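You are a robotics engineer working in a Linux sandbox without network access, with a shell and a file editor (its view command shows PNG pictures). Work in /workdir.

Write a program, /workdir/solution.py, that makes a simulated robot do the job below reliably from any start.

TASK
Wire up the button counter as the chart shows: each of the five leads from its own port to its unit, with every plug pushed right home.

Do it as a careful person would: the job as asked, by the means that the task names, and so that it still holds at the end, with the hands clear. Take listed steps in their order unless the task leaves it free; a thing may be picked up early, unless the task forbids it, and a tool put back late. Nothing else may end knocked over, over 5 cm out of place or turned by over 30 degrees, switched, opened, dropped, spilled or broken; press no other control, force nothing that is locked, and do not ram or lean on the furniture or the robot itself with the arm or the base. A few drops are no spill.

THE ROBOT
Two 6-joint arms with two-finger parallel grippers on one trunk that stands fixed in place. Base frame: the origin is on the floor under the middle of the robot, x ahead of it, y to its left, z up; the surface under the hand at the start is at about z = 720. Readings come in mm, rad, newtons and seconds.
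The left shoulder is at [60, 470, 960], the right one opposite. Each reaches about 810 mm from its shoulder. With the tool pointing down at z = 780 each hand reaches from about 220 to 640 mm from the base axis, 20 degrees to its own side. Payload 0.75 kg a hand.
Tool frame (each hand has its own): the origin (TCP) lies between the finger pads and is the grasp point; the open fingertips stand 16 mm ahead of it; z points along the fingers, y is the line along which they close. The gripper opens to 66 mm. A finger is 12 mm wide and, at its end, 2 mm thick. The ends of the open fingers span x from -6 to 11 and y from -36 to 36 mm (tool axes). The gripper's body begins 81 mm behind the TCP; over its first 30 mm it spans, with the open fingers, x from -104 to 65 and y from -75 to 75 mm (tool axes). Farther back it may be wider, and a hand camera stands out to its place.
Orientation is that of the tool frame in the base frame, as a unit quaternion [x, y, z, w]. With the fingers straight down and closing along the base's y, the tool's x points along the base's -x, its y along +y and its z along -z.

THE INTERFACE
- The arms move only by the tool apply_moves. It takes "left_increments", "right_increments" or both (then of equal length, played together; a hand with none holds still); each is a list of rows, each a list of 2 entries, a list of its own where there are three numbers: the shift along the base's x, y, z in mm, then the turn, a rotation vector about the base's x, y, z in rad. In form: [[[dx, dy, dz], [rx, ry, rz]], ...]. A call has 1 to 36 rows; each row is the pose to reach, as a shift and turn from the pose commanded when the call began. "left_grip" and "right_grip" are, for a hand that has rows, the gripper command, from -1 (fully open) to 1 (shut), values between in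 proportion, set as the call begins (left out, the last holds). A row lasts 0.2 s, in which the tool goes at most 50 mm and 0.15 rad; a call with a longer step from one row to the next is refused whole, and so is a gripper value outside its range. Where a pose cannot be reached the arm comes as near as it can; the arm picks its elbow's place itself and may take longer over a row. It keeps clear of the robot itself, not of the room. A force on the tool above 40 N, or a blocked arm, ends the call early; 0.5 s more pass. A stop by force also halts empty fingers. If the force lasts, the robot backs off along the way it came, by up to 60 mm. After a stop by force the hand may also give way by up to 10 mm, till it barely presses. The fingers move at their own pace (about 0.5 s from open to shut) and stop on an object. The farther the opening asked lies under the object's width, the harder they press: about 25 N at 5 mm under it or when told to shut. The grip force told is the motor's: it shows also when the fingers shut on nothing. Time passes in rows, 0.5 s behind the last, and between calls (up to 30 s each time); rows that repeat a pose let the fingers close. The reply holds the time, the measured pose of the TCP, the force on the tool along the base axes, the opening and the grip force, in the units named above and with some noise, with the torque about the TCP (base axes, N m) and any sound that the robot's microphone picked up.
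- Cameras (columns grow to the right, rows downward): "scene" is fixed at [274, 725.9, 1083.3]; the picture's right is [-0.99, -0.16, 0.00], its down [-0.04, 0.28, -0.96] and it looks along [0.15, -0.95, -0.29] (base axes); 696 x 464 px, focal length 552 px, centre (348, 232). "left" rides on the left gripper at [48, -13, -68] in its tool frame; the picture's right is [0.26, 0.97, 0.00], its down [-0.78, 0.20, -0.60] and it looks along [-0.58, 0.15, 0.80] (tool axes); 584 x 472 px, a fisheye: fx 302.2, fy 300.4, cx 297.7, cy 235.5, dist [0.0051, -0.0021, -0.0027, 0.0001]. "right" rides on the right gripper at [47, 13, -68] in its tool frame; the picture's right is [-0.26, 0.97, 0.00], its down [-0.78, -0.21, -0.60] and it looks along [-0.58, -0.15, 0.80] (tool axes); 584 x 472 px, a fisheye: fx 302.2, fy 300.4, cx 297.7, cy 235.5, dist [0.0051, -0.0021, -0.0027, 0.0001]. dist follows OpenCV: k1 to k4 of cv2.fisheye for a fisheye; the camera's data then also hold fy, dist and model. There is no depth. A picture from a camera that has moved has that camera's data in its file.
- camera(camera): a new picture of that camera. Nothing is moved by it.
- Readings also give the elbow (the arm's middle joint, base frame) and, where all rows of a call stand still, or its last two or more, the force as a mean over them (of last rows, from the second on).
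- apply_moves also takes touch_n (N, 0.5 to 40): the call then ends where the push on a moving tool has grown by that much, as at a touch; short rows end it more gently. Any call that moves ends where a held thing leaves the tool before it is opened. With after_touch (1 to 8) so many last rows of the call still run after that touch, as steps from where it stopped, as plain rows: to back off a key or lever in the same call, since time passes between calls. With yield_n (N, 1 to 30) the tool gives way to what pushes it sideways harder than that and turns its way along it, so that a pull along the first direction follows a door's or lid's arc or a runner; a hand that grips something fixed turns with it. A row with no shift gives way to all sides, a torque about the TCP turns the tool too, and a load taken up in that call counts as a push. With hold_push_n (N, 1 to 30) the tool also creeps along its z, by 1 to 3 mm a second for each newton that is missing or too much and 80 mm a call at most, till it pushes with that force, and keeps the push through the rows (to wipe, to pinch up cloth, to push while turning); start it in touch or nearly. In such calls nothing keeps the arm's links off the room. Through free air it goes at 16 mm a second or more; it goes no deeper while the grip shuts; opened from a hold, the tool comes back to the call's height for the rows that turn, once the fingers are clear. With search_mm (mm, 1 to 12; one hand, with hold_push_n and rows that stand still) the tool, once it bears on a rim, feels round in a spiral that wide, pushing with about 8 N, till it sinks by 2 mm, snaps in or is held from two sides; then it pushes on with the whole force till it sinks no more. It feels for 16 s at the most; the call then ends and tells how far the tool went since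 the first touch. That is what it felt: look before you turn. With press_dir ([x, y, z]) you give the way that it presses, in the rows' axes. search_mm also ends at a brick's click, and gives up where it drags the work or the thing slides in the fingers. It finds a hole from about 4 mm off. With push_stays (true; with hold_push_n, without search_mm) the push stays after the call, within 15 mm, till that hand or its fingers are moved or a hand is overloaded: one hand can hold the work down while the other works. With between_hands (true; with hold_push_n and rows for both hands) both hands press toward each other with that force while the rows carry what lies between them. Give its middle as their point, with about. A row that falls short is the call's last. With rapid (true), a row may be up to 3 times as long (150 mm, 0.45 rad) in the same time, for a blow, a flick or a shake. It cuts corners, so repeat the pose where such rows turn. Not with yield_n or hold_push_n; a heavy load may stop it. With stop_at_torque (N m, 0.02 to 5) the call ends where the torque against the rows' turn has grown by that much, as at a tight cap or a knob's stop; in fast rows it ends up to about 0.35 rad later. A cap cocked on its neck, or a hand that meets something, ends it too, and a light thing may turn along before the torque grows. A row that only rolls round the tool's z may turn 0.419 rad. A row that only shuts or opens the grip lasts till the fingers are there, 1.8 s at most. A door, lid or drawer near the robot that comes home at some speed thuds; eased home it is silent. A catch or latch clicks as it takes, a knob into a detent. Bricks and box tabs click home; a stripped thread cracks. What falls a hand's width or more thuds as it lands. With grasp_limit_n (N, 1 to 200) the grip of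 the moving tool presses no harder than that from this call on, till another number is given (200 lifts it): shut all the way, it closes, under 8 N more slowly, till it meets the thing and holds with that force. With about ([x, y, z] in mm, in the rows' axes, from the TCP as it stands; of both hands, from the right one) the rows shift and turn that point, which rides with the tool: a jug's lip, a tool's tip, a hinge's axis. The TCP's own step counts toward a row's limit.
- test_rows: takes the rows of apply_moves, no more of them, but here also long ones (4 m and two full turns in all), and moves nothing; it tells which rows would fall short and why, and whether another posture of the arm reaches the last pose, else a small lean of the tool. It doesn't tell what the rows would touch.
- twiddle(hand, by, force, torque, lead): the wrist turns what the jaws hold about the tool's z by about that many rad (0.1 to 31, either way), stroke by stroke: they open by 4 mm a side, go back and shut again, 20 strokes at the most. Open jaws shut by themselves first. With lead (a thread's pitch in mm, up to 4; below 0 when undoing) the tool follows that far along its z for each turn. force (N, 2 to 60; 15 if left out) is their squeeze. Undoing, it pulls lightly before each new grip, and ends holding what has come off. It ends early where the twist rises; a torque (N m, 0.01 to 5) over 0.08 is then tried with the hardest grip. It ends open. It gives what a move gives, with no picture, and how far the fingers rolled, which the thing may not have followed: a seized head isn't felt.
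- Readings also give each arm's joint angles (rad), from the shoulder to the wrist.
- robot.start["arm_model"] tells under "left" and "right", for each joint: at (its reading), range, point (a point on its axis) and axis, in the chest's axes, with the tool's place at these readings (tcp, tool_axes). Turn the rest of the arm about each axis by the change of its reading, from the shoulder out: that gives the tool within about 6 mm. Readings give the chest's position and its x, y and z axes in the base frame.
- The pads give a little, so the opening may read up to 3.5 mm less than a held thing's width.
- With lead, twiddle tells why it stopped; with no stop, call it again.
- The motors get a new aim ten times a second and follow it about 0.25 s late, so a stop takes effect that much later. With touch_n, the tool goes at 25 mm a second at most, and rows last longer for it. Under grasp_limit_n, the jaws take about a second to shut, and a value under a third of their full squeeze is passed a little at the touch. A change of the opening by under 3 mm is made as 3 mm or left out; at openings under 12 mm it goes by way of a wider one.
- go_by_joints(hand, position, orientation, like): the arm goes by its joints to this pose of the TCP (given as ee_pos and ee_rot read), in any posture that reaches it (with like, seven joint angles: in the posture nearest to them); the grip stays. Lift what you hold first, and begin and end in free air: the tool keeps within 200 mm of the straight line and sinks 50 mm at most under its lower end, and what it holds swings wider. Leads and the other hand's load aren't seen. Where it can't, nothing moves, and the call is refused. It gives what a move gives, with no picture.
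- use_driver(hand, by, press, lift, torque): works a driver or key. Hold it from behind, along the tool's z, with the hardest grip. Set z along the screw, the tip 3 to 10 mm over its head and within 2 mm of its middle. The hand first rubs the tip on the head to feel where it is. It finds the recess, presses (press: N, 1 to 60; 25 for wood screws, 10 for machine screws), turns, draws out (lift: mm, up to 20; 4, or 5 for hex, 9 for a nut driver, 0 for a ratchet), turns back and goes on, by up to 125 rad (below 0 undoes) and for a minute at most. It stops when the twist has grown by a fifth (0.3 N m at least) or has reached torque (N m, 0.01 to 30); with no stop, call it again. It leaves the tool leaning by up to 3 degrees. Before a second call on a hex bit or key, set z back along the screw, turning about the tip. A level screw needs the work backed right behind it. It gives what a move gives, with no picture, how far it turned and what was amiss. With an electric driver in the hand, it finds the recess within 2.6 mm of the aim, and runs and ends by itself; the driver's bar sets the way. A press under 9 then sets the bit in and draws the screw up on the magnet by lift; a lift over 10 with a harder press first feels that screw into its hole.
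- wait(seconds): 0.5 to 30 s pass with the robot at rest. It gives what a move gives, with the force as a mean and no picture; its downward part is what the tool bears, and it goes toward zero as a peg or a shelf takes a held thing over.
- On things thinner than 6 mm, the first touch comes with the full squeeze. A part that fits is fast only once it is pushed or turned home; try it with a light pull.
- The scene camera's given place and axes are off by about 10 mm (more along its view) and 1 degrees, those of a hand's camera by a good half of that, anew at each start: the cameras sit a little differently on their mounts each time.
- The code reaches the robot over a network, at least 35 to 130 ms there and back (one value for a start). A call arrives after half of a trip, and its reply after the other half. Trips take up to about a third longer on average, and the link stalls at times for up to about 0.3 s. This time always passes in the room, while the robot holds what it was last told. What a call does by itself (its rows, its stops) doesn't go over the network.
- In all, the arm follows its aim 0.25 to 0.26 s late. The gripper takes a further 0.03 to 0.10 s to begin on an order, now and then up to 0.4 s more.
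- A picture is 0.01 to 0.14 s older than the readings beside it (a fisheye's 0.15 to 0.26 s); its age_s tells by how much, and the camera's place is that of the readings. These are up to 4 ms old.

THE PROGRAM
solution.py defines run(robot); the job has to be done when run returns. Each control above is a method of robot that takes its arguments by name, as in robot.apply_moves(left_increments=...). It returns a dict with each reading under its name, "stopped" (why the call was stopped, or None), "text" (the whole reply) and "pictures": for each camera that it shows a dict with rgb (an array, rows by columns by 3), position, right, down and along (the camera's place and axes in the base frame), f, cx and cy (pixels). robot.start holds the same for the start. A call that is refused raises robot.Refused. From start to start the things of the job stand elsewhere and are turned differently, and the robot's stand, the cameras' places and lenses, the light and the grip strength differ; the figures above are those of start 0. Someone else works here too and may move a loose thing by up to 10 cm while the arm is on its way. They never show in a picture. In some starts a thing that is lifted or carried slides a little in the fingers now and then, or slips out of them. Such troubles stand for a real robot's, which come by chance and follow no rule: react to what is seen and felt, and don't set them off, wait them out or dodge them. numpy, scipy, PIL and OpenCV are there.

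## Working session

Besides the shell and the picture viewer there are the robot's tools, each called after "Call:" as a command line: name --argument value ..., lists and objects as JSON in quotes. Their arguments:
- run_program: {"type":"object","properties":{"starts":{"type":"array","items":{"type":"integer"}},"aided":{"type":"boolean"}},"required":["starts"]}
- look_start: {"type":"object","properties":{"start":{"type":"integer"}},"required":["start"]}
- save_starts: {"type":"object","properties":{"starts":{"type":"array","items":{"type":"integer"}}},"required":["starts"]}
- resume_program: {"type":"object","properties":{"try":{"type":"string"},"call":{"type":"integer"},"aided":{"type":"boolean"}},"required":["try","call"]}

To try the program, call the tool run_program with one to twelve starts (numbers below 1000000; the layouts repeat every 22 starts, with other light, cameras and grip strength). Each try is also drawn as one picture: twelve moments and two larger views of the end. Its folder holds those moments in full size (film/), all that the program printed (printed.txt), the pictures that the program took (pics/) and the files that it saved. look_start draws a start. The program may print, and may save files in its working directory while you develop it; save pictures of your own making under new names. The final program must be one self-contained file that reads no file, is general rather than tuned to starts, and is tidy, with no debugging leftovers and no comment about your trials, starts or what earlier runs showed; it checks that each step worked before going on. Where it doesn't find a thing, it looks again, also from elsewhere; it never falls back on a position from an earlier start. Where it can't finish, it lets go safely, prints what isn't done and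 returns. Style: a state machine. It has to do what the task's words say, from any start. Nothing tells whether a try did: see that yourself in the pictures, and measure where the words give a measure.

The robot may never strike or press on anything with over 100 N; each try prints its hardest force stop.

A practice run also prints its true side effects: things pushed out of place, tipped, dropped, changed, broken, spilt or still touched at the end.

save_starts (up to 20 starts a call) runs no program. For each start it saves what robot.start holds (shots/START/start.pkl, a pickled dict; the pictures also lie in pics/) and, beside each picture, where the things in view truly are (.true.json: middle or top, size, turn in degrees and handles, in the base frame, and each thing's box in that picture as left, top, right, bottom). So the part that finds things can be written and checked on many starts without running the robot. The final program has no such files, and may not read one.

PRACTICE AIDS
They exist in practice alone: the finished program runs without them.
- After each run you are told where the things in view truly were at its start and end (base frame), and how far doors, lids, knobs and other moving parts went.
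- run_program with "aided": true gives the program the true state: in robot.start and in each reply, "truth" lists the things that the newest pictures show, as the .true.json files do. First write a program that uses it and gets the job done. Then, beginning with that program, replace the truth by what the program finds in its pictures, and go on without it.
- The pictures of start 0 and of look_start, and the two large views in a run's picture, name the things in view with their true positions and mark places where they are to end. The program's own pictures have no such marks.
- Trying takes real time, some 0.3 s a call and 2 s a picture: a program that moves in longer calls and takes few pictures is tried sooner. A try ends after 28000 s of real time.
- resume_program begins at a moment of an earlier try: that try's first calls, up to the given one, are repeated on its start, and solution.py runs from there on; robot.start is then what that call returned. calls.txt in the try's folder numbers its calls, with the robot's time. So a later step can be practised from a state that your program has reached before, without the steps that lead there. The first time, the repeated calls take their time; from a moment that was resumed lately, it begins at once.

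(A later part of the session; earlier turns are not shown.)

```bash
cd /workdir && cat src/c_arm.py
```

```text
# ---------------------------------------------------------------- the arms

def hand_pose(x, y, z, yaw=0.0, lean=0.0):
    """The tool's pose with the fingers pointing down, and `lean` degrees forward along the heading `yaw`."""
    return shift(x, y, z) @ turn(yaw, 180 - lean)


def loft(*sections):
    """Points that fill a solid of rectangular sections, each given as z and its ranges in x and y."""
    shares = np.linspace(0, 1, 4)
    layers = np.vstack([np.linspace(a, b, 4) for a, b in zip(sections, sections[1:])])
    return np.array([[x0 + u * (x1 - x0), y0 + v * (y1 - y0), z]
                     for z, x0, x1, y0, y1 in layers for u in shares for v in shares])


FINGER = loft((17.7, -1.3, 9, 0, 2.8), (-16, -13, 15.3, 0, 17), (-40, -27, 32, 0, 33), (-72, -27, 32, 0, 33))
PALM = np.vstack([loft((-72, -22, 22, -78, 78), (-100, -22, 22, -78, 78)),
                  loft((-50, 30, 65, -35, 35), (-100, 30, 65, -35, 35)),
                  loft((-97, -115, 0, -28, 28), (-138, -115, 0, -28, 28)),
                  loft((-140, -42, 42, -42, 42), (-240, -42, 42, -42, 42))])


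def fingers(opening):
    """Points of both fingers in the tool frame."""
    return [(FINGER + [0, opening / 2, 0]) * [1, side, 1] for side in (1, -1)]


def collides(tool, opening, obstacles=OBSTACLES):
    """Whether the hand at this pose comes too near an obstacle."""
    shape = np.vstack(fingers(opening) + [PALM])
    margin = (1.5 + 0.04 * (18 - shape[:, 2]))[:, None]
    x, y, z = apply(tool, shape).T[..., None]
    x0, x1, y0, y1, top = obstacles.T
    return bool(((x > x0 - margin) & (x < x1) & (y > y0 - margin) & (y < y1 + margin) & (z < top + margin)).any())


class Linkage:
    """The six joints of one arm, in the base frame."""

    JOINTS = [0, 1, 3, 4, 5, 6]
    SCALE = np.array([1, 1, 1, 200, 200, 200.0])

    def __init__(self, start, side):
        model = {name: np.array(value, float) for name, value in start["arm_model"][side].items()}
        chest = pose_of(Rotation.from_matrix(np.transpose(start["chest axes"])).as_matrix(), start["chest position"])
        self.at, self.range = model["at"][self.JOINTS], model["range"][self.JOINTS]
        self.points = apply(chest, model["point"][self.JOINTS])
        self.axes = unit(model["axis"][self.JOINTS] @ chest[:3, :3].T)
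        self.tool = chest @ pose_of(Rotation.from_matrix(model["tool_axes"].T).as_matrix(), model["tcp"])
        self.wrist = apply(inv(self.tool), self.points[4])
        self.screws = np.zeros((6, 4, 4))
        self.screws[:, :3, :3] = np.cross(np.eye(3), self.axes[:, None])
        self.screws[:, :3, 3] = np.cross(self.points, self.axes)

    def forward(self, angles):
        """The tool's pose, with the joints' axes and a point on each; also for many postures at once."""
        change = (angles - self.at)[..., None, None]
        links = np.eye(4) + np.sin(change) * self.screws + (1 - np.cos(change)) * (self.screws @ self.screws)
        for i in range(1, 6):
            links[..., i, :, :] = links[..., i - 1, :, :] @ links[..., i, :, :]
        axes = (links[..., :3, :3] @ self.axes[..., None])[..., 0]
        points = (links[..., :3, :3] @ self.points[..., None])[..., 0] + links[..., :3, 3]
        return links[..., 5, :, :] @ self.tool, axes, points

    def loads(self, angles):
        """The lever, in m, with which the hand's weight bears on each joint."""
        tool, axes, points = self.forward(angles)
        hand = tool[..., None, :3, 3] - 110 * tool[..., None, :3, 2]
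        return (np.cross(hand - points, -UP) * axes).sum(-1) / 1000

    def bearing(self, tool):
        """The direction from the shoulder to the wrist, and the tool's heading against it, in rad."""
        x, y, _ = apply(tool, self.wrist) - self.points[1]
        side = complex(tool[0, 1], tool[1, 1])
        return np.arctan2(y, x), np.angle(side / complex(-y, x))

    def inverse(self, tool, angles=None):
        """The posture that comes nearest to a pose, and by how many mm it misses."""
        if angles is None:
            angles = np.array([0, 0.5, 1.1, 0, 1.3, 0])
            swing, roll = np.subtract(self.bearing(tool), self.bearing(self.tool))
            angles[[0, 5]] = self.at[[0, 5]] + [swing, roll] * np.sign(self.axes[[0, 5], 2])
        for _ in range(25):
            pose, axes, points = self.forward(angles)
            miss = self.SCALE * np.r_[tool[:3, 3] - pose[:3, 3], cv2.Rodrigues(tool[:3, :3] @ pose[:3, :3].T)[0][:, 0]]
            if miss @ miss < 1e-3:
                break
            jac = np.c_[np.cross(axes, pose[:3, 3] - points), axes] * self.SCALE
            step = np.linalg.solve(jac @ jac.T + 50 * np.eye(6), jac @ miss)
            angles = np.clip(angles + step * min(1, 0.4 / np.abs(step).max()), *self.range.T)
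        return angles, np.linalg.norm(miss)


class Arm:
    """One arm with its hand and camera. Poses are true ones, in the board frame."""

    PLAY = np.array([5.5, 11.5, 8.0, 3.0, 2.5, 6.0]) / 1000
    SAG = np.array([0.0, 42.0, 34.0, 80.0, 80.0, 0.0]) / 1000
    STIFFNESS = np.array([75.0, 200, 200, 60, 80, 40])
    # A command that lies farther than this from the tool counts as a blocked arm.
    LONGEST_WINDUP = 79.0
    # The front (x) and top (z) of the robot's stand in the base frame, and what has to stay out of it.
    STAND, SHAPE = (180.0, 868.0), np.vstack(fingers(26) + [PALM])
    SIGHTINGS_NEEDED = 5
    # How large its errors may be: the joints' offsets and sag, and the camera's seat on the hand.
    ERRORS = np.r_[np.full(6, 0.035), 0.001, 0.03, 0.03, 0.05, 0.05, 0.05, 5, 5, 8, np.full(3, 0.01)]

    def __init__(self, rig, side):
        start = rig.robot.start
        self.rig, self.side, self.sign = rig, side, 1 if side == "left" else -1
        self.linkage = Linkage(start, side)
        self.errors, self.lag, self.slack = np.zeros(len(self.ERRORS)), np.zeros(6), np.zeros(6)
        self.lens = Picture(start["pictures"][side])
        self.mount = inv(self.linkage.tool) @ self.lens.read_pose
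        self.sightings = []
        self._read(start)

    def _read(self, reply):
        self.reply = reply
        self.width, self.squeeze = reply[self.side + "_grip_width"], reply[self.side + "_grasp_force"]
        self.force = np.array(reply[self.side + "_force"], float)
        tool = pose_of(Rotation.from_quat(reply[self.side + "_ee_rot"]).as_matrix(), reply[self.side + "_ee_pos"])
        self.angles = self.linkage.inverse(tool, np.array(reply[self.side + "_joint angles"])[Linkage.JOINTS])[0]

    def _bend(self, angles, errors):
        return errors[:6] + errors[6:12] * self.linkage.loads(angles)

    def camera_in_base(self, angles, errors):
        return self.linkage.forward(angles + self._bend(angles, errors))[0] @ self.mount @ twist(errors[12:])

    @property
    def seat(self):
        """The camera's pose in the tool frame."""
        return self.mount @ twist(self.errors[12:])

    @property
    def pose(self):
        return inv(self.rig.board) @ self.linkage.forward(self.angles + self._bend(self.angles, self.errors))[0]

    def posture(self, pose):
        """The joints' readings at a pose, and by how many mm they miss it."""
        angles, miss = self.linkage.inverse(self.rig.board @ pose)
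        return angles - self._bend(angles, self.errors), miss

    def strain(self, pose):
        """0 for a pose within easy reach, 1 at the limit of what is safely reached, more beyond."""
        wrist = apply(self.rig.board @ pose, self.linkage.wrist) - self.linkage.points[1]
        stretch = (np.linalg.norm(wrist) - 540) / 48
        if stretch > 1.3:
            return stretch
        angles, miss = self.posture(pose)
        if (apply(self._command(angles, 0), self.SHAPE)[:, ::2] < self.STAND).all(1).any():
            return np.inf
        spare = np.minimum(angles - self.linkage.range[:, 0], self.linkage.range[:, 1] - angles)
        return max(0, miss, stretch, (0.4 - spare[[0, 1, 3, 4, 5]].min()) / 0.3, (0.55 - angles[4]) / 0.3,
                   (abs(angles[3]) - 1.3) / 0.6)

    def _command(self, angles, lag):
        """The pose to command so that the joints rest at these readings."""
        return self.linkage.forward(angles + lag - self.SAG * self.linkage.loads(angles))[0]

    def _run(self, path, lags, opening=None, **options):
        """One call: a row for each posture, aimed beyond it by its lag. False if it was stopped."""
        before, first = self.angles, self._command(self.angles, self.lag)
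        rows = [[(pose[:3, 3] - first[:3, 3]).tolist(), untwist(pose @ inv(first))[3:].tolist()]
                for pose in self._command(np.array(path), np.array(lags))]
        if opening is not None:
            options[self.side + "_grip"] = 1 - opening / 33
        self._read(self.rig.robot.apply_moves(**{self.side + "_increments": rows}, **options))
        if "measured" in (self.reply["stopped"] or ""):
            self.lag = self.SAG * self.linkage.loads(self.angles)
        elif self.reply["stopped"]:
            self.lag = np.clip(self.lag + self.angles - before, -self.PLAY, self.PLAY) / 2
        else:
            self.lag = path[-1] + lags[-1] - self.angles
        return not self.reply["stopped"]

    def _line(self, start, end, pace, ease):
        """Postures between two others that keep the tool on a straight line, `pace` mm apart."""
        poses = self.linkage.forward(np.array([start, end]))[0]
        length = max(np.linalg.norm(poses[1, :3, 3] - poses[0, :3, 3]), 2.8 * pace * np.linalg.norm(end - start), 0.1)
        tail = [length - rest for rest in (0.45 * pace, 0.1 * pace, 0) if rest == 0 or ease and length > 2 * rest]
        shares = np.r_[np.linspace(0, tail[0], int(tail[0] / pace) + 2)[1:], tail[1:]][:, None] / length
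        path, places = start + shares * (end - start), poses[0, :3, 3] + shares * (poses[1, :3, 3] - poses[0, :3, 3])
        for _ in range(3):
            tools, axes, points = self.linkage.forward(path)
            jac = np.cross(axes[:, :3], tools[:, None, :3, 3] - points[:, :3]).swapaxes(1, 2)
            path[:, :3] += np.linalg.solve(jac, (places - tools[:, :3, 3])[..., None])[..., 0]
        return list(path)

    def _drag(self, lag, change):
        """How far the joints trail their aim after a change of their angles, through friction."""
        way = np.sign(change) * (np.abs(change) > 0.05 * self.PLAY)
        return np.where(way != 0, way * np.maximum(way * lag, 0.85 * self.PLAY), lag)

    def move(self, *poses, pace=32.0, **options):
        """Goes through the poses, aiming beyond them by the joints' friction. False if it was stopped."""
        self.lag = np.clip(self.lag, -1.3 * self.PLAY, 1.3 * self.PLAY)
        line = [self.angles]
        for pose in poses:
            line += self._line(line[-1], self.posture(pose)[0], pace, pose is poses[-1])
        states = [np.array([self.angles, self.lag])]
        for angles in line[1:]:
            lag = self._drag(states[-1][1], angles - states[-1][0])
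            step = untwist(inv(self._command(*states[-1])) @ self._command(angles, lag))
            parts = int(max(np.linalg.norm(step[:3]) / 46, np.linalg.norm(step[3:]) / 0.138)) + 1
            states += list(np.linspace(states[-1], [angles, lag], parts + 1)[1:])
        states = np.array(states[1:] + states[-1:])
        done = all(self._run(*states[i:i + 36].swapaxes(0, 1), **options) for i in range(0, len(states), 36))
        self.slack = np.clip(self.lag, -self.PLAY, self.PLAY)
        return done

    def travel(self, pose, height=70.0, **options):
        """Goes up, over and down to a pose. False if it didn't get there."""
        ends = [self.pose, pose]
        if np.linalg.norm(untwist(inv(pose) @ self.pose) * [1, 1, 1, 100, 100, 100]) < 50:
            ends = []
        way = [shift(z=height - end[2, 3]) @ end for end in ends if end[2, 3] < height - 5]
        if self.move(*way, pose, pace=42, **options) and not self.reached(pose):
            self.move(pose)
        return self.reached(pose)

    def reached(self, pose):
        return np.linalg.norm(self.pose[:3, 3] - pose[:3, 3]) < 12

    def press(self, poses, point, force):
        """Goes through the poses, a row each, while it pushes with a force along the board's x at a point.

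        The joints are soft, so each is wound up by what its share of that force bends it.
        """
        states = [np.array([self.angles, self.lag])]
        for pose in poses:
            angles = self.posture(pose)[0]
            _, axes, points = self.linkage.forward(angles)
            levers = np.cross(axes, apply(self.rig.board, point) - points) @ self.rig.board[:3, 0] / 1000
            give = levers / self.STIFFNESS
            softness = np.linalg.norm((self._command(angles, give) - self._command(angles, 0))[:3, 3])
            self.slack = self._drag(self.slack, angles - states[-1][0]) if force else np.zeros(6)
            state = np.array([angles, self.slack + give * min(force, self.LONGEST_WINDUP / softness)])
            parts = 1 + int(np.abs((state - states[-1]).sum(0)).max() / (0.04 if len(states) == 1 else 0.1))
            states += list(np.linspace(states[-1], state, parts + 1)[1:])
        return self._run(*np.array(states[1:] + states[-1:]).swapaxes(0, 1))

    def grip(self, opening):
        """Moves the fingers alone."""
        return self._run([self.angles] * 3, [self.lag] * 3, opening)

    def look(self):
        """A picture, which also knows the posture it was taken in and where the fingers leave it free."""
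        picture = Picture(self.rig.robot.camera(camera=self.side)["pictures"][self.side])
        picture.angles = self.linkage.inverse(picture.read_pose @ inv(self.mount), self.angles)[0]
        picture.arm, picture.free = self, np.ones_like(picture.grey)
        for finger in fingers(self.width):
            pixels = picture.project(apply(inv(self.seat), finger[finger[:, 2] > -41]))
            cv2.fillConvexPoly(picture.free, cv2.convexHull(pixels.astype(np.int32)), 0)
        picture.free[330:] = 0
        picture.free = cv2.erode(picture.free, np.ones((11, 11)))
        return picture

    def camera(self, picture):
        return inv(self.rig.board) @ self.camera_in_base(picture.angles, self.errors)


class Rig:
    """Both arms and the board, with the errors of their readings learnt from sightings of the print."""

    USUAL_BOARD = shift(520, -70, 720 + PORT_HEIGHT)
    BOARD_SPREAD = [100, 100, 5, 0.2]

    def __init__(self, robot):
        self.robot, self.panel = robot, Panel()
        self.board_offset = np.zeros(4)
        self.arms = [Arm(self, "right"), Arm(self, "left")]

    def _board(self, offset):
        return self.USUAL_BOARD @ twist([*offset[:3], 0, 0, offset[3]])

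    @property
    def board(self):
        return self._board(self.board_offset)

    def calibrate(self):
        """Fits the board's place and the arms' errors to all sightings."""
        batches = []
        for arm, part in zip(self.arms, np.split(np.arange(4, 4 + 2 * len(Arm.ERRORS)), 2)):
            if arm.sightings:
                angles, points, pixels = zip(*arm.sightings)
                index = np.repeat(np.arange(len(points)), [len(p) for p in points])
                batches.append((arm, part, np.array(angles), index, np.vstack(points), np.vstack(pixels)))

        def residuals(x):
            rows = []
            for arm, part, angles, index, points, pixels in batches:
                cameras = arm.camera_in_base(angles, x[part])[index]
                rays = np.einsum("nij,ni->nj", cameras[:, :3, :3], apply(self._board(x), points) - cameras[:, :3, 3])
                rows.append(arm.lens.project(rays) - pixels)
            return np.vstack(rows)

        x = np.concatenate([self.board_offset] + [arm.errors for arm in self.arms])
        spread = np.concatenate([self.BOARD_SPREAD] + [Arm.ERRORS for _ in self.arms])
        for soft in (30, 2):
            x = solve(residuals, x, spread, soft, rounds=2)[0]
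        self.board_offset = x[:4]
        self.arms[0].errors, self.arms[1].errors = np.split(x[4:], 2)

    def sight(self, picture):
        """Finds the print in a picture and learns from it. Returns how many letters were found."""
        arm, panel = picture.arm, self.panel
        camera, known = arm.camera(picture), len(arm.sightings)
        if known >= Arm.SIGHTINGS_NEEDED:
            found, least = panel.register(picture, camera, (2, 0.01), [(panel.letters, 3), (panel.letters, 1.5)]), 3
        elif known:
            found, least = panel.search(picture, camera, 12, 6 if known < 3 else 0), 11
        else:
            found, least = panel.search(picture, camera, 48 if self.board_offset.any() else 72, 6), 22
        _, points, pixels = found
        if len(points) >= least:
            arm.sightings.append((picture.angles, points, pixels))
            self.calibrate()
        return len(points)
```

```bash
cd /workdir && cat src/d_plugs.py
```

```text
# ---------------------------------------------------------------- the leads
# Plug frame: the origin is the middle of the body's front, where the pin starts; x runs along the pin.

BODY_LENGTH, BODY_HEIGHT, BODY_ROUNDING, BOOT_END = 31.7, 12.0, 2.4, 42
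BODY_MIDDLE = shift(-BODY_LENGTH / 2)
LYING = BODY_HEIGHT / 2 - PORT_HEIGHT

# The stretch of a lead that matters for taking its plug, in mm behind the plug's front.
TRAIL = np.arange(-30, 291)


class Port(NamedTuple):
    name: str
    y: float


class Lead(NamedTuple):
    colour: str
    hue: tuple
    width: float
    pin: float
    keyed: bool
    length: float
    ports: tuple
    height: float = BODY_HEIGHT

    @property
    def on_side(self):
        """The same lead with the shape that its plug has when it lies on its side."""
        return self._replace(width=self.height, height=self.width)


# The wiring as the chart gives it: each lead's two sockets, left one first, with their places along the fronts.
LEADS = [
    Lead("blue", (-0.44, -0.12, 0.56), 12.9, 14, False, 330, (Port("light gate", 195.1), Port("GATE", 80.0))),
    Lead("red", (0.70, -0.32, -0.38), 12.9, 30, False, 480, (Port("bowl feeder", 344.8), Port("FEEDER", 40.0))),
    Lead("black", (), 12.6, 10, False, 560, (Port("POWER", 0.0), Port("battery", -374.9))),
    Lead("green", (-0.29, 0.44, -0.16), 16.8, 9, True, 440, (Port("PRINT", -40.0), Port("label printer", -268.1))),
    Lead("yellow", (0.44, 0.22, -0.66), 12.9, 14, False, 300, (Port("START", -80.0), Port("start key", -168.1))),
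]


def at_port(port, x=0.0, y=0.0, z=0.0, roll=0.0):
    """A plug's pose that is so far from home in a port."""
    return shift(x, port.y + y, z) @ turn(0, 0, roll)


def tint(picture, lead, shade=0.6):
    """How much each pixel looks like a lead's colour, from 0 to 1. Black is darker than `shade` of what's around."""
    key = lead.hue or shade
    if key not in picture.tints:
        pixels = picture.rgb[::4, ::4].reshape(-1, 3)
        greyish = pixels[np.ptp(pixels, axis=1) < 0.3 * pixels.max(1)]
        bright = greyish[greyish.sum(1) > np.percentile(greyish.sum(1), 70)]
        light = picture.rgb / np.median(bright, axis=0)
        if lead.hue:
            grey = light.mean(2, keepdims=True)
            chroma, hue = (light - grey) / (grey + 0.05) / np.linalg.norm(lead.hue), unit(np.array(lead.hue))
            along = chroma @ hue
            likeness = (along - 1.6 * np.linalg.norm(chroma - along[..., None] * hue, axis=2) - 0.2) / 0.35
        else:
            around = cv2.blur(cv2.dilate(light.min(2), np.ones((41, 41))), (21, 21))
            likeness = np.minimum((shade - light.max(2) / np.clip(around, 0.4, 1.1)) / 0.2,
                                  (0.14 - np.ptp(light, axis=2)) / 0.05)
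        picture.tints[key] = np.clip(likeness, 0, 1).astype(np.float32)
    return picture.tints[key]


def outline(lead, eye, held):
    """Points on a plug's outline as seen from `eye`, with the outward direction at each."""
    half = np.array([BODY_LENGTH, lead.width, lead.height]) / 2 - BODY_ROUNDING
    middle = BODY_MIDDLE[:3, 3]
    seen_from, points, normals = eye - middle, [], []
    for along, i, j in ((0, 1, 2), (1, 2, 0), (2, 0, 1)):
        for side_i, side_j in ((-1, -1), (-1, 1), (1, -1), (1, 1)):
            if (side_i * seen_from[i] > half[i]) == (side_j * seen_from[j] > half[j]):
                continue
            corner = np.roll([0, side_i, side_j], along) * half
            shares = np.linspace(-0.9, 0.9, 12 if along == 0 else 6)
            if along == 0 and held and side_i * seen_from[1] > 0:
                shares = np.linspace(-1, -0.7, 4)
            if along == 1 and side_j < 0 and side_i < 0:
                shares = np.array([-1, -0.9, 0.9, 1])
            normal = unit(np.cross(np.eye(3)[along], corner - seen_from))
            normal *= np.sign(normal @ corner)
            points.append(middle + corner + np.outer(shares, np.eye(3)[along] * half) + BODY_ROUNDING * normal)
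            normals.append(np.tile(normal, (len(shares), 1)))
    back = np.linspace(5, 9.5, 4)[:, None]
    for normal in unit(np.cross([[1, 0, 0], [-1, 0, 0]], eye)):
        points.append((BODY_LENGTH + back) * [-1, 0, 0] + normal * (4.15 - 0.145 * back))
        normals.append(np.tile(normal, (len(back), 1)))
    return np.vstack(points), np.vstack(normals)


def find_edges(picture, lead, view, points, normals, reach):
    """Seeks the rim of a lead's colour across an outline. Returns pixels, outward directions and which were found."""
    seen = apply(view, points)
    pixels = picture.project(seen)
    along = np.cross(seen, normals @ view[:3, :3].T)
    along = unit(picture.project(seen + 0.2 * unit(along)) - pixels)
    outward = along[:, ::-1] * [-1, 1]
    outward *= np.sign(((picture.project(apply(view, points + 0.2 * normals)) - pixels) * outward).sum(1))[:, None]
    line = pixels[:, None] + np.arange(-reach - 3, reach + 3.1, 0.5)[:, None] * outward[:, None]
    colour = sum(picture.sample(line + k * along[:, None], picture.rgb) for k in (-1, 0, 1)) / 3
    likeness, grey = picture.sample(line, tint(picture, lead)), colour.mean(2)
    if lead.hue:
        falls = np.clip(2 * (likeness[:, :-12] - likeness[:, 12:]) - 0.4, 0, 1)
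    else:
        falls = likeness[:, :-12] * np.clip((grey[:, 12:] - grey[:, :-12]) / (grey[:, :-12] + 10), 0, 1)
    peaks = [summit(row) for row in np.linalg.norm(colour[:, 8:-4] - colour[:, 4:-8], axis=2) * falls]
    offset = np.array([place[0] / 2 - reach for place, _ in peaks])
    found = (np.array([height for _, height in peaks]) > 10) & (np.abs(offset) < reach) & picture.shows(pixels)
    return pixels + offset[:, None] * outward, outward, found


def fit_plug(picture, camera, lead, guess, spread, held=False):
    """Fits a plug's outline in a picture, starting from a guess that is off by about `spread` (mm, degrees).

    Returns its pose, in the frame of `camera` and `guess`, and the share of its outline that was seen there.
    The seventh parameter of the fit is by how many pixels the lens's blur moves all edges outward.
    """
    step, spread = np.zeros(7), np.r_[spread[:3], np.radians(spread[3:]), 0.6 if held else 0.2]

    def plug(x):
        return guess @ BODY_MIDDLE @ twist(x) @ inv(BODY_MIDDLE)

    scale = picture.focal[0] / np.linalg.norm((inv(camera) @ guess @ BODY_MIDDLE)[:3, 3])
    for reach in np.maximum(np.round(np.array([5, 3.5, 2, 1, 0.6]) * scale), 2):
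        view = inv(camera) @ plug(step)
        points, normals = outline(lead, inv(view)[:3, 3], held)
        pixels, outward, found = find_edges(picture, lead, view, points, normals, reach)
        if found.sum() < 8:
            return guess, 0.0
        noise = max(0.8, 0.2 * reach)

        def residuals(x):
            misses = picture.project(apply(inv(camera) @ plug(x), points)) - pixels
            return ((misses * outward).sum(1)[found] + x[6]) / noise

        step, _, misfit = solve(residuals, step, spread, soft=1.0, rounds=3)
    return plug(step), float((misfit * noise < 0.9).sum() / len(points))


def fit_lying(picture, camera, lead, guess, spread):
    """Fits a plug on the table. A flat, keyed one may have been rolled over by the twist in its cable."""
    fits = [fit_plug(picture, camera, lead, guess, spread)]
    if lead.keyed and fits[0][1] < 0.7:
        for shape, roll in ((lead.on_side, 0), (lead, -40), (lead, 40)):
            fits.append(fit_plug(picture, camera, shape, guess @ turn(0, 0, roll), spread))
    return max(fits, key=lambda fit: fit[1])


def fit_held(picture, lead, hold):
    """Fits a plug that is in the fingers. Returns its pose in the tool and the share of its outline that was seen.

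    The opening tells whether it is held on its side, flat or by its edges. A plug that doesn't fit
    where it is expected is sought where it may have slid or tilted to.
    """
    arm, hold = picture.arm, unrolled(hold)
    shape = lead.on_side if arm.width < BODY_HEIGHT - 0.55 else lead
    rolls, give = ((0,), 1) if arm.width < shape.width else ((-35, 35), 12)
    best, most = hold, 0.0
    for slip, pitch in product((0, -7, 7), (0, -15, 15)):
        for roll in rolls:
            guess = hold @ BODY_MIDDLE @ shift(slip) @ turn(0, pitch, roll) @ inv(BODY_MIDDLE)
            pose, share = fit_plug(picture, arm.seat, shape, guess, [1.5, 1.2, 1.2, give, 3, 1], held=True)
            if share > most + (0.08 if slip or pitch else 0) and abs(pose[1, 3]) < 4.5:
                best, most = pose, share
        if most > (0.72 if lead.hue else 0.55):
            break
    return best if lead.keyed and give > 1 else unrolled(best), most


def unrolled(hold):
    """A plug's pose in the tool as if it lay flat against the pads."""
    return hold @ turn(0, 0, np.degrees(np.arctan2(hold[1, 2], hold[1, 1])))


def fit_seated(picture, lead, home):
    """Fits a plug that is more or less far in the port where its pose would be `home`. None if none is seen there."""
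    camera = picture.arm.camera(picture)
    guesses = [home @ shift(-x) @ turn(0, 0, roll)
               for x in range(0, lead.pin, 5) for roll in ((0,) if lead.keyed else (0, 45))]
    pose, share = max((fit_plug(picture, camera, lead, guess, [3, 1, 0.7, 9, 2, 2]) for guess in guesses),
                      key=lambda fit: fit[1])
    return pose if share > 0.4 else None


def vacant(picture, camera, lead, port):
    """Whether a picture plainly shows that no plug of a lead stands in a port."""
    pixels = picture.project(apply(inv(camera) @ at_port(port), [[[-back, 0, 0] for back in range(8, 30, 3)]]))
    in_view = picture.shows(pixels).all() and picture.sample(pixels, picture.free).min() > 0.5
    return in_view and picture.sample(pixels, tint(picture, lead)).mean() < 0.3


def end_for_end(picture, camera, pose):
    """Whether a black plug lies the other way round than a pose says: its pin is brighter than its boot."""
    ends = [[[x, 0, 1] for x in range(3, 13)], [[-BODY_LENGTH - x, 0, 1] for x in range(3, 13)]]
    pin, boot = picture.sample(picture.project(apply(inv(camera) @ pose, ends))).mean(1)
    return pin < boot


def draped(picture, lead, hold):
    """Whether another lead lies across a plug that is in the fingers."""
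    pixels = picture.project(apply(inv(picture.arm.seat) @ hold, [[[-back, 0, 2] for back in range(42)]]))
    others = np.max([picture.sample(pixels, tint(picture, other, 0.44)) for other in LEADS if other is not lead], 0)
    return (others * picture.sample(pixels, picture.free) > 0.6).sum() > 2


def plug_pattern(lead, degrees):
    """Weights that answer to a plug seen from above: its colour on body and boot, none beside or before it."""
    y, x = np.meshgrid(*[np.arange(-32, 33.0)] * 2)
    angle = np.radians(degrees)
    along, across = x * np.cos(angle) + y * np.sin(angle), np.abs(y * np.cos(angle) - x * np.sin(angle))
    half = lead.width / 2
    parts = [((np.abs(along) < 14) & (across < half - 1), 0.75), ((along < -17) & (along > -29) & (across < 2.5), 0.25),
             ((np.abs(along) < 28) & (across > half + 2.5) & (across < half + 6), -0.6),
             ((along > 19) & (along < 26) & (across < 4), -0.3)]
    return sum(part * (weight / part.sum()) for part, weight in parts).astype(np.float32)


class Plug:
    """A loose plug as it was last seen. It is not `fitted` if only its lead's colour tells of it."""

    def __init__(self, lead, pose, score=0.0):
        self.lead, self.pose, self.score, self.fitted = lead, pose, score, score > 0
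        self.middle = (pose @ BODY_MIDDLE)[:3, 3]
        height = LYING if self.middle[2] < LYING + 3 else self.middle[2] - 0.5
        self.lying = shift(*self.middle[:2], height) @ turn(heading(pose)) @ inv(BODY_MIDDLE)
        self.flat = height == LYING and abs(pose[2, 0]) < 0.1
        self.inspected = False

    def near(self, point, within):
        return np.linalg.norm(self.middle[:2] - point[:2]) < within

    @property
    def peril(self):
        """0 for a plug that lies well away from the table's near edge, 1 or more for one that may be pushed over it."""
        return np.clip((Table.EDGE + 72 - self.middle[0]) / 25, 0, 1.5)


class Table:
    """What the cameras have shown of the table: a map of each lead's colour in cells of 1 mm, and the loose plugs."""

    CORNER, SIZE = np.array([-340, -620]), (340, 1060)
    EDGE, BOARD_EDGE = -300, -11

    def __init__(self):
        self.cells = np.dstack([*(np.indices(self.SIZE) + self.CORNER[:, None, None]), np.full(self.SIZE, LYING - 1)])
        x, y = self.cells[..., 0], self.cells[..., 1]
        self.top = (self.EDGE < x) & (x < self.BOARD_EDGE) & (-595 < y) & (y < 430)
        self.maps = {lead: np.zeros(self.SIZE, np.float32) for lead in LEADS}
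        self.unshaded = {lead: np.zeros(self.SIZE, np.float32) for lead in LEADS}
        self.patterns = {lead: [plug_pattern(lead, degrees) for degrees in range(0, 360, 10)] for lead in LEADS}
        self.plugs = []

    def read(self, image, points):
        """A map's values at these points."""
        cells = np.float32(points[..., 1::-1] - self.CORNER[::-1])
        return cv2.remap(image, cells.reshape(len(cells), -1, 2), None, cv2.INTER_LINEAR).reshape(cells.shape[:-1])

    def others(self, lead):
        """A map of all leads but one, in which shadows don't pass for the black one."""
        return np.max([self.unshaded[other] for other in LEADS if other is not lead], axis=0)

    def plugs_of(self, lead):
        return [plug for plug in self.plugs if plug.lead is lead]

    def forget(self, lead):
        """A lead has been moved: it has to be found again, and the others looked at before they are taken."""
        self.maps[lead][:] = self.unshaded[lead][:] = 0
        self.plugs = [plug for plug in self.plugs if plug.lead is not lead]
        for plug in self.plugs:
            plug.inspected = False

    def update(self, picture, camera, wanted):
        """Learns from a picture. `wanted` gives the ports that each lead has yet to be plugged into."""
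        rays = self.cells - camera[:3, 3]
        pixels = picture.project(rays @ camera[:3, :3])
        visible = picture.shows(pixels) & (picture.sample(pixels, picture.free) > 0.5)
        visible &= (np.hypot(rays[..., 0], rays[..., 1]) < -1.5 * rays[..., 2]) & (self.cells[..., 0] < -5)
        for lead in LEADS:
            colour = picture.sample(pixels, tint(picture, lead)) * visible
            self.maps[lead][visible] = colour[visible]
            self.unshaded[lead][visible] = (picture.sample(pixels, tint(picture, lead, 0.44)) * self.top)[visible]
            seated = [port for port in lead.ports if port not in wanted[lead]]
            found = self._find(picture, camera, lead, colour, seated) if wanted[lead] else []
            found = [plug for plug in sorted(found, key=lambda plug: -plug.score) if self._whole(plug, visible)]
            found = [plug for i, plug in enumerate(found) if not any(plug.near(p.middle, 16) for p in found[:i])]
            self._merge(lead, found, len(wanted[lead]))

    def _whole(self, plug, visible):
        """Whether both ends of a plug are in view, or its pin's end lies against the board."""
        ends = apply(plug.pose, [[10, 0, 0], [-BODY_LENGTH - 10, 0, 0]])
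        return np.all((self.read(np.float32(visible), ends) > 0.5) | [ends[0, 0] > -7, False])

    def _merge(self, lead, found, count):
        """Keeps the best sightings of a lead's plugs, and forgets those whose colour has gone from their place."""
        for old in self.plugs_of(lead):
            if self.read(self.maps[lead], apply(old.pose, [[-x, 0, 0] for x in range(4, 30, 3)])).mean() > 0.3:
                if old.inspected or not any(old.near(plug.middle, 25) for plug in found):
                    found = [plug for plug in found if not old.near(plug.middle, 25)] + [old]
        found.sort(key=lambda plug: -plug.score)
        self.plugs = [plug for plug in self.plugs if plug.lead is not lead] + found[:count]

    def _find(self, picture, camera, lead, colour, seated):
        """The plugs in one picture's map of a colour, but for those that are seated in a port."""
        thick = cv2.blur(colour, (9, 9)) - 0.6 * cv2.blur(colour, (41, 41))
        padded, eye, spread = np.pad(colour, 46), camera[:3, 3], [4, 4, 1.5, 6, 4, 9]
        for _ in range(8):
            row, column = np.unravel_index(np.argmax(thick), thick.shape)
            if thick[row, column] < 0.4:
                break
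            cv2.circle(thick, (int(column), int(row)), 18, 0, -1)
            patch = padded[row:row + 93, column:column + 93]
            place, likeness = summit(np.array([cv2.matchTemplate(patch, p, cv2.TM_CCORR) for p in self.patterns[lead]]))
            middle = np.r_[self.CORNER + [row, column] + place[1:] - 14, LYING]
            aloft = middle + (eye - middle) * LYING / (LYING - eye[2])
            if likeness < 0.5 or any(np.hypot(aloft[0] + 18, aloft[1] - port.y) < 20 for port in seated):
                continue
            guess = shift(*middle) @ turn(10 * place[0]) @ inv(BODY_MIDDLE)
            pose, share = fit_lying(picture, camera, lead, guess, spread)
            if not lead.hue and end_for_end(picture, camera, pose):
                pose, share = fit_lying(picture, camera, lead, pose @ shift(-BODY_LENGTH) @ turn(180), spread)
            if share > 0.5 and likeness + share > 1.2:
                yield Plug(lead, pose, likeness + share)

    def trail(self, plug):
        """Follows a lead from its plug. Returns a point and the direction toward the plug for each mm in TRAIL."""
        ridge, bends = cv2.GaussianBlur(self.maps[plug.lead], (0, 0), 1.5), np.array([0, -1, 1, -2, 2, -4, 4]) * 0.07
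        straight = apply(plug.lying, [[-back, 0, 0] for back in range(TRAIL[0], 41 if plug.fitted else 11, 5)])
        paths = np.c_[straight[:, :2], np.full(len(straight), np.radians(heading(plug.lying)))][None]
        scores, knots = np.zeros(1), np.arange(TRAIL[0], TRAIL[-1] + 5, 5)
        while paths.shape[1] < len(knots):
            angles = paths[:, -1, 2:] + bends
            steps = np.dstack([paths[:, -1, :1] - 5 * np.cos(angles), paths[:, -1, 1:2] - 5 * np.sin(angles), angles])
            gains = (scores[:, None] + self.read(ridge, steps) - 3 * bends ** 2).ravel()
            best = np.argsort(-gains)[:60]
            paths, scores = np.hstack([paths[best // len(bends)], steps.reshape(-1, 1, 3)[best]]), gains[best]
        x, y, angle = (np.interp(TRAIL, knots, values) for values in paths[0].T)
        angle = np.convolve(np.pad(angle, 7, "edge"), np.ones(15) / 15, "valid")
        return np.c_[x, y], np.c_[np.cos(angle), np.sin(angle)]

    def align(self, lead, spot):
        """Shifts and turns a pose onto the nearest stretch of a lead. Returns it, or None if there is none."""
        along, across = np.meshgrid(np.arange(-12, 13, 3), [0, -7, 7], indexing="ij")
        stretch, options = np.dstack([along, across, 0 * along]), []
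        for y, yaw in product(range(-22, 23), range(-40, 41, 8)):
            pose = spot @ shift(0, y) @ turn(yaw)
            middle, *flanks = self.read(self.maps[lead], apply(pose, stretch)).mean(0)
            options.append((middle - max(flanks) - abs(y) / 100 - abs(yaw) / 400, pose))
        score, pose = max(options, key=lambda option: option[0])
        return pose if score > 0.3 else None

    def trace_end(self, lead, known=None):
        """Follows a lead's colour from a known point, across short breaks, and takes its end for a hidden plug."""
        colour, places, end = self.unshaded[lead], self.cells[..., :2], None
        _, labels, sizes, _ = cv2.connectedComponentsWithStats(np.uint8(colour - cv2.blur(colour, (25, 25)) > 0.3))
        cable = np.uint8((sizes[labels, cv2.CC_STAT_AREA] > 50) & (labels > 0))
        left = cv2.dilate(cable, np.ones((13, 13)))
        known = places.reshape(-1, 2)[np.argmax(cable)] if known is None else known[:2]
        front = left & (np.linalg.norm(places - known, axis=2) < 70)
        while front.any():
            left, end = left - front, front
            front = left & cv2.dilate(end, np.ones((7, 7)))
            if not front.any():
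                front = left & cv2.dilate(end, np.ones((71, 71)))
        if end is not None:
            tip = places[end > 0].mean(0)
            near = places[cable > 0][np.argsort(np.linalg.norm(places[cable > 0] - tip, axis=1))[:120]]
            x, y = near[:15].mean(0) - near.mean(0)
            self.plugs.append(Plug(lead, shift(*near[:15].mean(0), LYING) @ turn(np.degrees(np.arctan2(y, x)))))
```

```bash
cd /workdir && cat src/e_plan.py
```

```text
# ---------------------------------------------------------------- choosing what to take, and how

class Grasp(NamedTuple):
    """A way to take a lying plug: how far behind its front, how the hand is turned (degrees), and
    how far the fingertips stay above the table. A high grasp passes over cables that lie beside the plug."""

    back: int
    lean: float
    roll: float
    flip: float
    clear: float

    @property
    def by_cable(self):
        return self.back > BODY_LENGTH

    @property
    def firm(self):
        """Whether a plug that is held this way can be pushed into a port."""
        return 10 < self.back < 21 and abs(self.roll) + self.lean / 2 < 28 and not self.flip and self.clear < 2

    @property
    def cost(self):
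        return ((0.5 + self.back / 150 if self.by_cable else abs(self.back - 15) / 14)
                + abs(self.lean - 20) / 50 + (self.roll / 18) ** 2 + self.flip / 180
                + (self.clear > 2) * (0.5 + self.lean / 30))

    def opening(self, lead):
        return 20 if self.by_cable else lead.width + (7 if self.roll else 10)

    def tool(self, lead, spot):
        """The tool's pose for a spot on a lead; the spot's x points toward the pin."""
        pose = turn(self.flip, 0, self.roll) @ turn(0, 180 - self.lean)
        lowest = apply(pose, np.vstack(fingers(self.opening(lead))))[:, 2].min()
        return spot @ pose @ shift(z=(self.clear - BODY_HEIGHT / 2 - lowest) / pose[2, 2])


GRASPS = [Grasp(*choice) for choice in (
    *product((15, 11, 20, 5, 26), (4, 11, 18, 26, 34), (0, -10, 10, -15, 15, -20, 20), (0, 180), (0.7,)),
    *product((15, 11, 20, 5, 26), (4, 11, 18), (0,), (0, 180), (5.2,)),
    *product(range(50, 231, 12), (4, 18, 34), (0,), (0, 180), (-0.3,)))]


class Plan(NamedTuple):
    """A plug to take at a spot, and the slide along the table that frees it from under other leads.

    Its cable is likely to stay at the `pivot`, so much `tail` behind the boot. Unless the plug
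    goes `direct` to its port, it is only to be laid down somewhere handier.
    """

    plug: Plug
    partner: Plug
    port: Port
    grasp: Grasp
    spot: np.ndarray
    slide: np.ndarray
    pivot: np.ndarray
    tail: float
    arm: Arm = None
    direct: bool = False

    @property
    def tool(self):
        return self.grasp.tool(self.plug.lead, self.spot)


def squared(hold, grasp):
    """A plug's pose in the tool once the pads have centred it and turned it flat against them."""
    spot, side = (hold @ shift(-grasp.back))[:3, 3] * [1, 0, 1], np.array([0, -1 if grasp.flip else 1, 0])
    along = unit(hold[:3, 0] * [1, 0, 1])
    return pose_of(np.array([along, side, np.cross(along, side)]).T, spot) @ shift(grasp.back)


def gripped_well(hold, highest):
    """Whether the pads bear on the middle of a plug's body, at most so far above its axis."""
    x, _, z = apply(inv(hold), [3, 0, 14])
    return -26 < x < -10 and z < highest


def showing(lead, port, roll):
    """Where a plug is held in front of its port to be measured, with the bare table behind it."""
    return at_port(port, -lead.pin - 95, 0, 28, roll)


def best_roll(arm, lead, port, hold):
    """The handiest roll about the pin for putting in a plug that has the pose `hold` in the tool, with its cost."""
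    options = [(np.inf, 0)]
    for roll in (0,) if lead.keyed else (0, -15, 15, -30, 30):
        tools = [pose @ inv(hold) for pose in (at_port(port, roll=roll), showing(lead, port, roll))]
        strain = max(arm.strain(tools[0]), arm.strain(tools[1]) - 0.3)
        if strain < 1 and not collides(tools[0], lead.width):
            options.append((1.5 * strain ** 2 + abs(roll) / 60, roll))
    return min(options)


def course(lead, first, second, stiffness):
    """Points on the curve that a lead is likely to take between plugs at two poses; the second one may give way."""
    t, back, boot = np.linspace(0, 1, 40)[:, None], [-1, 0, 0], [-BOOT_END, 0, 0]
    weights = np.c_[(1 - t) ** 3, 3 * t * (1 - t) ** 2, 3 * t ** 2 * (1 - t), t ** 3]
    for reach in range(40, 500, 10):
        curve = weights @ np.vstack([apply(first, np.outer([0, reach], back) + boot),
                                     apply(second, np.outer([stiffness * reach, 0], back) + boot)])[:, :2]
        if np.linalg.norm(np.diff(curve, axis=0), axis=1).sum() > lead.length - 20:
            break
    return curve


class Planner:
    """Weighs the ways to take each loose plug.

    The counter's own ports are served first, so that no lead closes a loop over the plugs that lie before them.
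    A plug near the table's edge is taken before its lead's other end, whose move could push it over,
    and one that lies below other leads' ports before their plugs bar the way to it.
    A keyed lead is seldom lifted by its cable, which would keep a kink that rolls its plugs on their sides.
    """

    MOVING_COST, UNIT_PORT_COST = 3.0, 3.5

    def __init__(self, arms, table, wanted):
        self.arms, self.table, self.wanted = arms, table, wanted
        # The plans that failed, the places that plugs were moved from, and the ports whose plug lay on its side.
        self.setbacks, self.left, self.tipped, self.port_costs = [], [], [], {}

    def _partner(self, plug):
        return next((other for other in self.table.plugs_of(plug.lead) if other is not plug), None)

    def _port(self, plug):
        """The port that a plug belongs in: the left plug of a lead goes to its left port."""
        ports, partner = self.wanted[plug.lead], self._partner(plug)
        divide = partner.middle[1] if partner else np.mean([port.y for port in ports])
        return ports[0] if plug.middle[1] > divide else ports[-1]

    def _port_cost(self, arm, lead, port, lean):
        if (arm, port, lean) not in self.port_costs:
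            hold = inv(shift(-15) @ turn(0, 180 - lean) @ shift(z=-15))
            self.port_costs[arm, port, lean] = best_roll(arm, lead, port, hold)[0]
        return self.port_costs[arm, port, lean]

    def _hindrance(self, plug, port):
        """What it costs to serve a port now: its lead may come to lie on loose plugs, or across their way."""
        lead, partner = plug.lead, self._partner(plug)
        if partner:
            curve = course(lead, at_port(port), partner.lying, 0.4)[:30]
        else:
            curve = course(lead, *map(at_port, lead.ports), 1)
        cost = self.UNIT_PORT_COST * (abs(port.y) > 100) + max(0, Table.EDGE + 20 - curve[:, 0].min()) / 30
        cost += (4 * partner.peril if partner else 0) - 3 * plug.peril
        empty = [socket for other in LEADS if other is not lead for socket in self.wanted[other]]
        if any(abs(plug.middle[1] - socket.y) < 80 for socket in empty):
            cost -= 6 * np.clip((plug.middle[0] + 70) / 25, 0, 1)
        for other in self.table.plugs:
            if other.lead is not lead:
                body = apply(other.lying, [[[0, 0, 0]], [[-25, 0, 0]], [[-50, 0, 0]]])[..., :2]
                cost += 2 * np.exp(-(np.linalg.norm(curve - body, axis=2).min() / 35) ** 2)
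                cost += 0.4 * ((other.middle[1] - port.y) * (self._port(other).y - port.y) < 0)
        return cost

    def _clutter(self, lead, points, directions):
        """For each mm along a trail: other leads beside the plug or its cable, those over it, and its own colour."""
        across = np.arange(-16, 17)
        strip = points[:, None] + across[:, None] * (directions[:, None, ::-1] * [-1, 1])
        others = np.clip(2 * cv2.blur(self.table.read(self.table.others(lead), strip), (3, 3)) - 0.8, 0, 1)
        own = self.table.read(self.table.maps[lead], strip)
        beside = (others * (np.abs(across) < np.where(TRAIL > BOOT_END, 12, lead.width / 2 + 7)[:, None])).max(1)
        over = (others[:, 15:18].mean(1) > np.maximum(0.4, own[:, 15:18].mean(1))) & (TRAIL > -lead.pin)
        return beside, over, own[:, 13:20].max(1)

    def _ways(self, plug, port):
        """The ways to take a plug, each with the risk that it snags and how much other leads lie beside the grasp."""
        points, directions = self.table.trail(plug)
        beside, over, own = self._clutter(plug.lead, points, directions)
        crossings, partner = TRAIL[over], self._partner(plug)
        for back, grasps in groupby(GRASPS, lambda grasp: grasp.back):
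            zone, index = np.abs(TRAIL - back) < 11, back - TRAIL[0]
            if back < BODY_LENGTH and plug.fitted:
                spot = plug.lying @ shift(-back)
            elif back > BODY_LENGTH and own[zone].mean() > 0.6:
                spot = shift(*points[index], LYING) @ turn(np.degrees(np.arctan2(*directions[index, ::-1])))
            else:
                continue
            ahead, behind = crossings[crossings < back - 9], crossings[crossings >= back - 9].min(initial=999) - back
            length = ahead.max() + plug.lead.pin + 12 if len(ahead) else 20 * (behind > 120)
            length = min(length, 130) if plug.fitted else 110
            slid = spot[:2, 3] - length * spot[:2, 0]
            slid[0] = np.clip(slid[0], min(spot[0, 3], Table.EDGE + 30), -60 if length > 20 else max(spot[0, 3], -60))
            snag = 5 * np.clip(1.3 - (behind - length) / 80, 0, 1) + 3 * (behind < 11) + length / 150
            snag += max(0, Table.EDGE + 22 - spot[0, 3]) / 2
            slide, pivot = np.r_[slid - spot[:2, 3], 0], min(back + np.clip(behind, 100, 190), TRAIL[-1])
            for grasp in grasps:
                plan = Plan(plug, partner, port, grasp, spot, slide, points[pivot - TRAIL[0]], pivot - BOOT_END)
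                yield plan, snag, beside[zone].mean() * (0.25 if grasp.clear > 2 else 1)

    def _options(self, plug, busy):
        """The plans for one plug, with their costs short of what the arm's reach adds."""
        lead, port = plug.lead, self._port(plug)
        setbacks = [old.grasp for old in self.setbacks if old.plug.lead is lead and old.plug.near(plug.middle, 25)]
        order = self._hindrance(plug, port) + 2 * (not plug.fitted) + 2 * self.tipped.count(port) - 0.5 * plug.inspected
        for way, snag, clutter in self._ways(plug, port):
            grasp = way.grasp
            cost = order + grasp.cost + snag + 4 * clutter + lead.keyed * grasp.by_cable * grasp.back / 45
            cost += sum(0.3 + 1.2 * (abs(old.back - grasp.back) < 14) + 0.5 * (old == grasp) for old in setbacks)
            for arm in self.arms:
                plan, switch = way._replace(arm=arm), 0.3 * (arm is not busy)
                yield cost + switch + self.MOVING_COST, plan
                if grasp.firm and plug.flat and clutter < 0.15:
                    yield cost + switch + self._port_cost(arm, lead, port, grasp.lean), plan._replace(direct=True)

    def _reach_cost(self, arm, tool, opening):
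        seated = [[-BODY_LENGTH - 12, 0, port.y - 7, port.y + 7, 6]
                  for lead in LEADS for port in lead.ports if port not in self.wanted[lead]]
        obstacles, above = np.vstack([OBSTACLES, *seated]), tool @ shift(z=-90)
        if collides(tool, opening, obstacles) or collides(above, 50):
            return np.inf
        strain = arm.strain(tool)
        return np.inf if strain > 1 or arm.strain(above) > 1.3 else strain ** 2

    def choose(self, busy):
        """The cheapest plan, or None. `busy` is the arm that is at work already."""
        options = [option for plug in self.table.plugs for option in self._options(plug, busy)]
        best, least = None, np.inf
        for cost, plan in sorted(options, key=lambda option: option[0]):
            if cost >= least:
                break
            cost += self._reach_cost(plan.arm, plan.tool, plan.grasp.opening(plan.plug.lead))
            if cost < least and self._reach_cost(plan.arm, shift(*plan.slide) @ plan.tool, 12) < np.inf:
                best, least = plan, cost
        return best

    def place(self, plan, hold, lifted, bend=0):
        """A clear place for a held plug, near the pose it was lifted from, where it can be taken to a port; or None.

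        Its cable is to be bent by about `bend` degrees behind it.
        """
        lead, table, here = plan.plug.lead, self.table, (lifted @ BODY_MIDDLE)[:2, 3]
        free = cv2.blur(table.others(lead), (3, 3)) < 0.4
        if plan.partner:
            free &= np.linalg.norm(table.cells[..., :2] - plan.partner.middle[:2], axis=2) > 20
        room = cv2.distanceTransform(np.uint8(free), cv2.DIST_L2, 3)
        anchors = [np.array([-50, port.y]) for port in lead.ports if port not in self.wanted[lead]]
        self.left.append((lead, plan.plug.middle[:2]))
        options, trailing = [], np.clip((plan.grasp.back - 60) / 50, 0, 1)
        for x, y, yaw in product(range(-240, -69, 20), range(-480, 361, 20), range(-120, 121, 20)):
            pose = shift(x, y, LYING) @ turn(yaw) @ inv(BODY_MIDDLE)
            axis = apply(pose, [[-back, 0, 0] for back in range(-lead.pin, max(plan.grasp.back, 70), 10)])
            stretch = sum(max(0, np.linalg.norm(axis[-1, :2] - anchor) + 100 - lead.length) for anchor in anchors)
            cost = np.clip(28 - table.read(room, axis), 0, None).max() / 6 + stretch / 20
            cost += np.hypot(*([x, y] - here)) / 150 + abs(heading(inv(lifted) @ pose)) / 120 + abs(x + 140) / 200
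            cost += trailing * self._drag_cost(plan, pose) + (1 - trailing) * self._kink_cost(plan, pose, bend)
            cost += sum(1.5 for other, place in self.left if other is lead and np.hypot(*([x, y] - place)) < 25)
            options.append((cost, pose))
        best, least = None, np.inf
        for cost, pose in sorted(options, key=lambda option: option[0]):
            if cost >= least:
                break
            cost += self._reach_cost(plan.arm, pose @ inv(hold), 30)
            if cost < least:
                cost += self._next_cost(lead, plan.port, pose)
            if cost < least:
                best, least = pose, cost
        return best

    @staticmethod
    def _drag_cost(plan, pose):
        """A plug that is held far back on its cable only trails: how far a pose is from one it can be drawn to."""
        hand, back = apply(pose, [-plan.grasp.back, 0, 0]), plan.grasp.back
        pull = plan.plug.middle - hand
        return (np.linalg.norm(hand + back * unit(pull) - pose[:3, 3]) + 2 * max(0, back - np.linalg.norm(pull))) / 25

    @staticmethod
    def _kink_cost(plan, pose, bend):
        """A cable that is pushed back or sharply bent rears up and rolls its plug, which matters for a keyed one."""
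        chord = apply(pose, [-BOOT_END, 0, 0])[:2] - plan.pivot
        cost = max(0, abs(np.degrees(np.arccos(unit(chord) @ pose[:2, 0])) - bend) - 25) / 30
        cost += max(0, 0.9 * plan.tail - np.linalg.norm(chord) - bend) / 40
        return cost * (1 if plan.plug.lead.keyed else 0.3)

    def _next_cost(self, lead, port, pose):
        """How handy a plug that lies at a pose is to put into its port."""
        costs = [4.0]
        for arm, lean in product(self.arms, (11, 26)):
            cost = self._port_cost(arm, lead, port, lean)
            if cost < min(costs):
                tool = Grasp(15, lean, 0, 0, 0.7).tool(lead, pose @ shift(-15))
                costs.append(cost + 2 * self._reach_cost(arm, tool, lead.width + 10))
        return min(costs)
```

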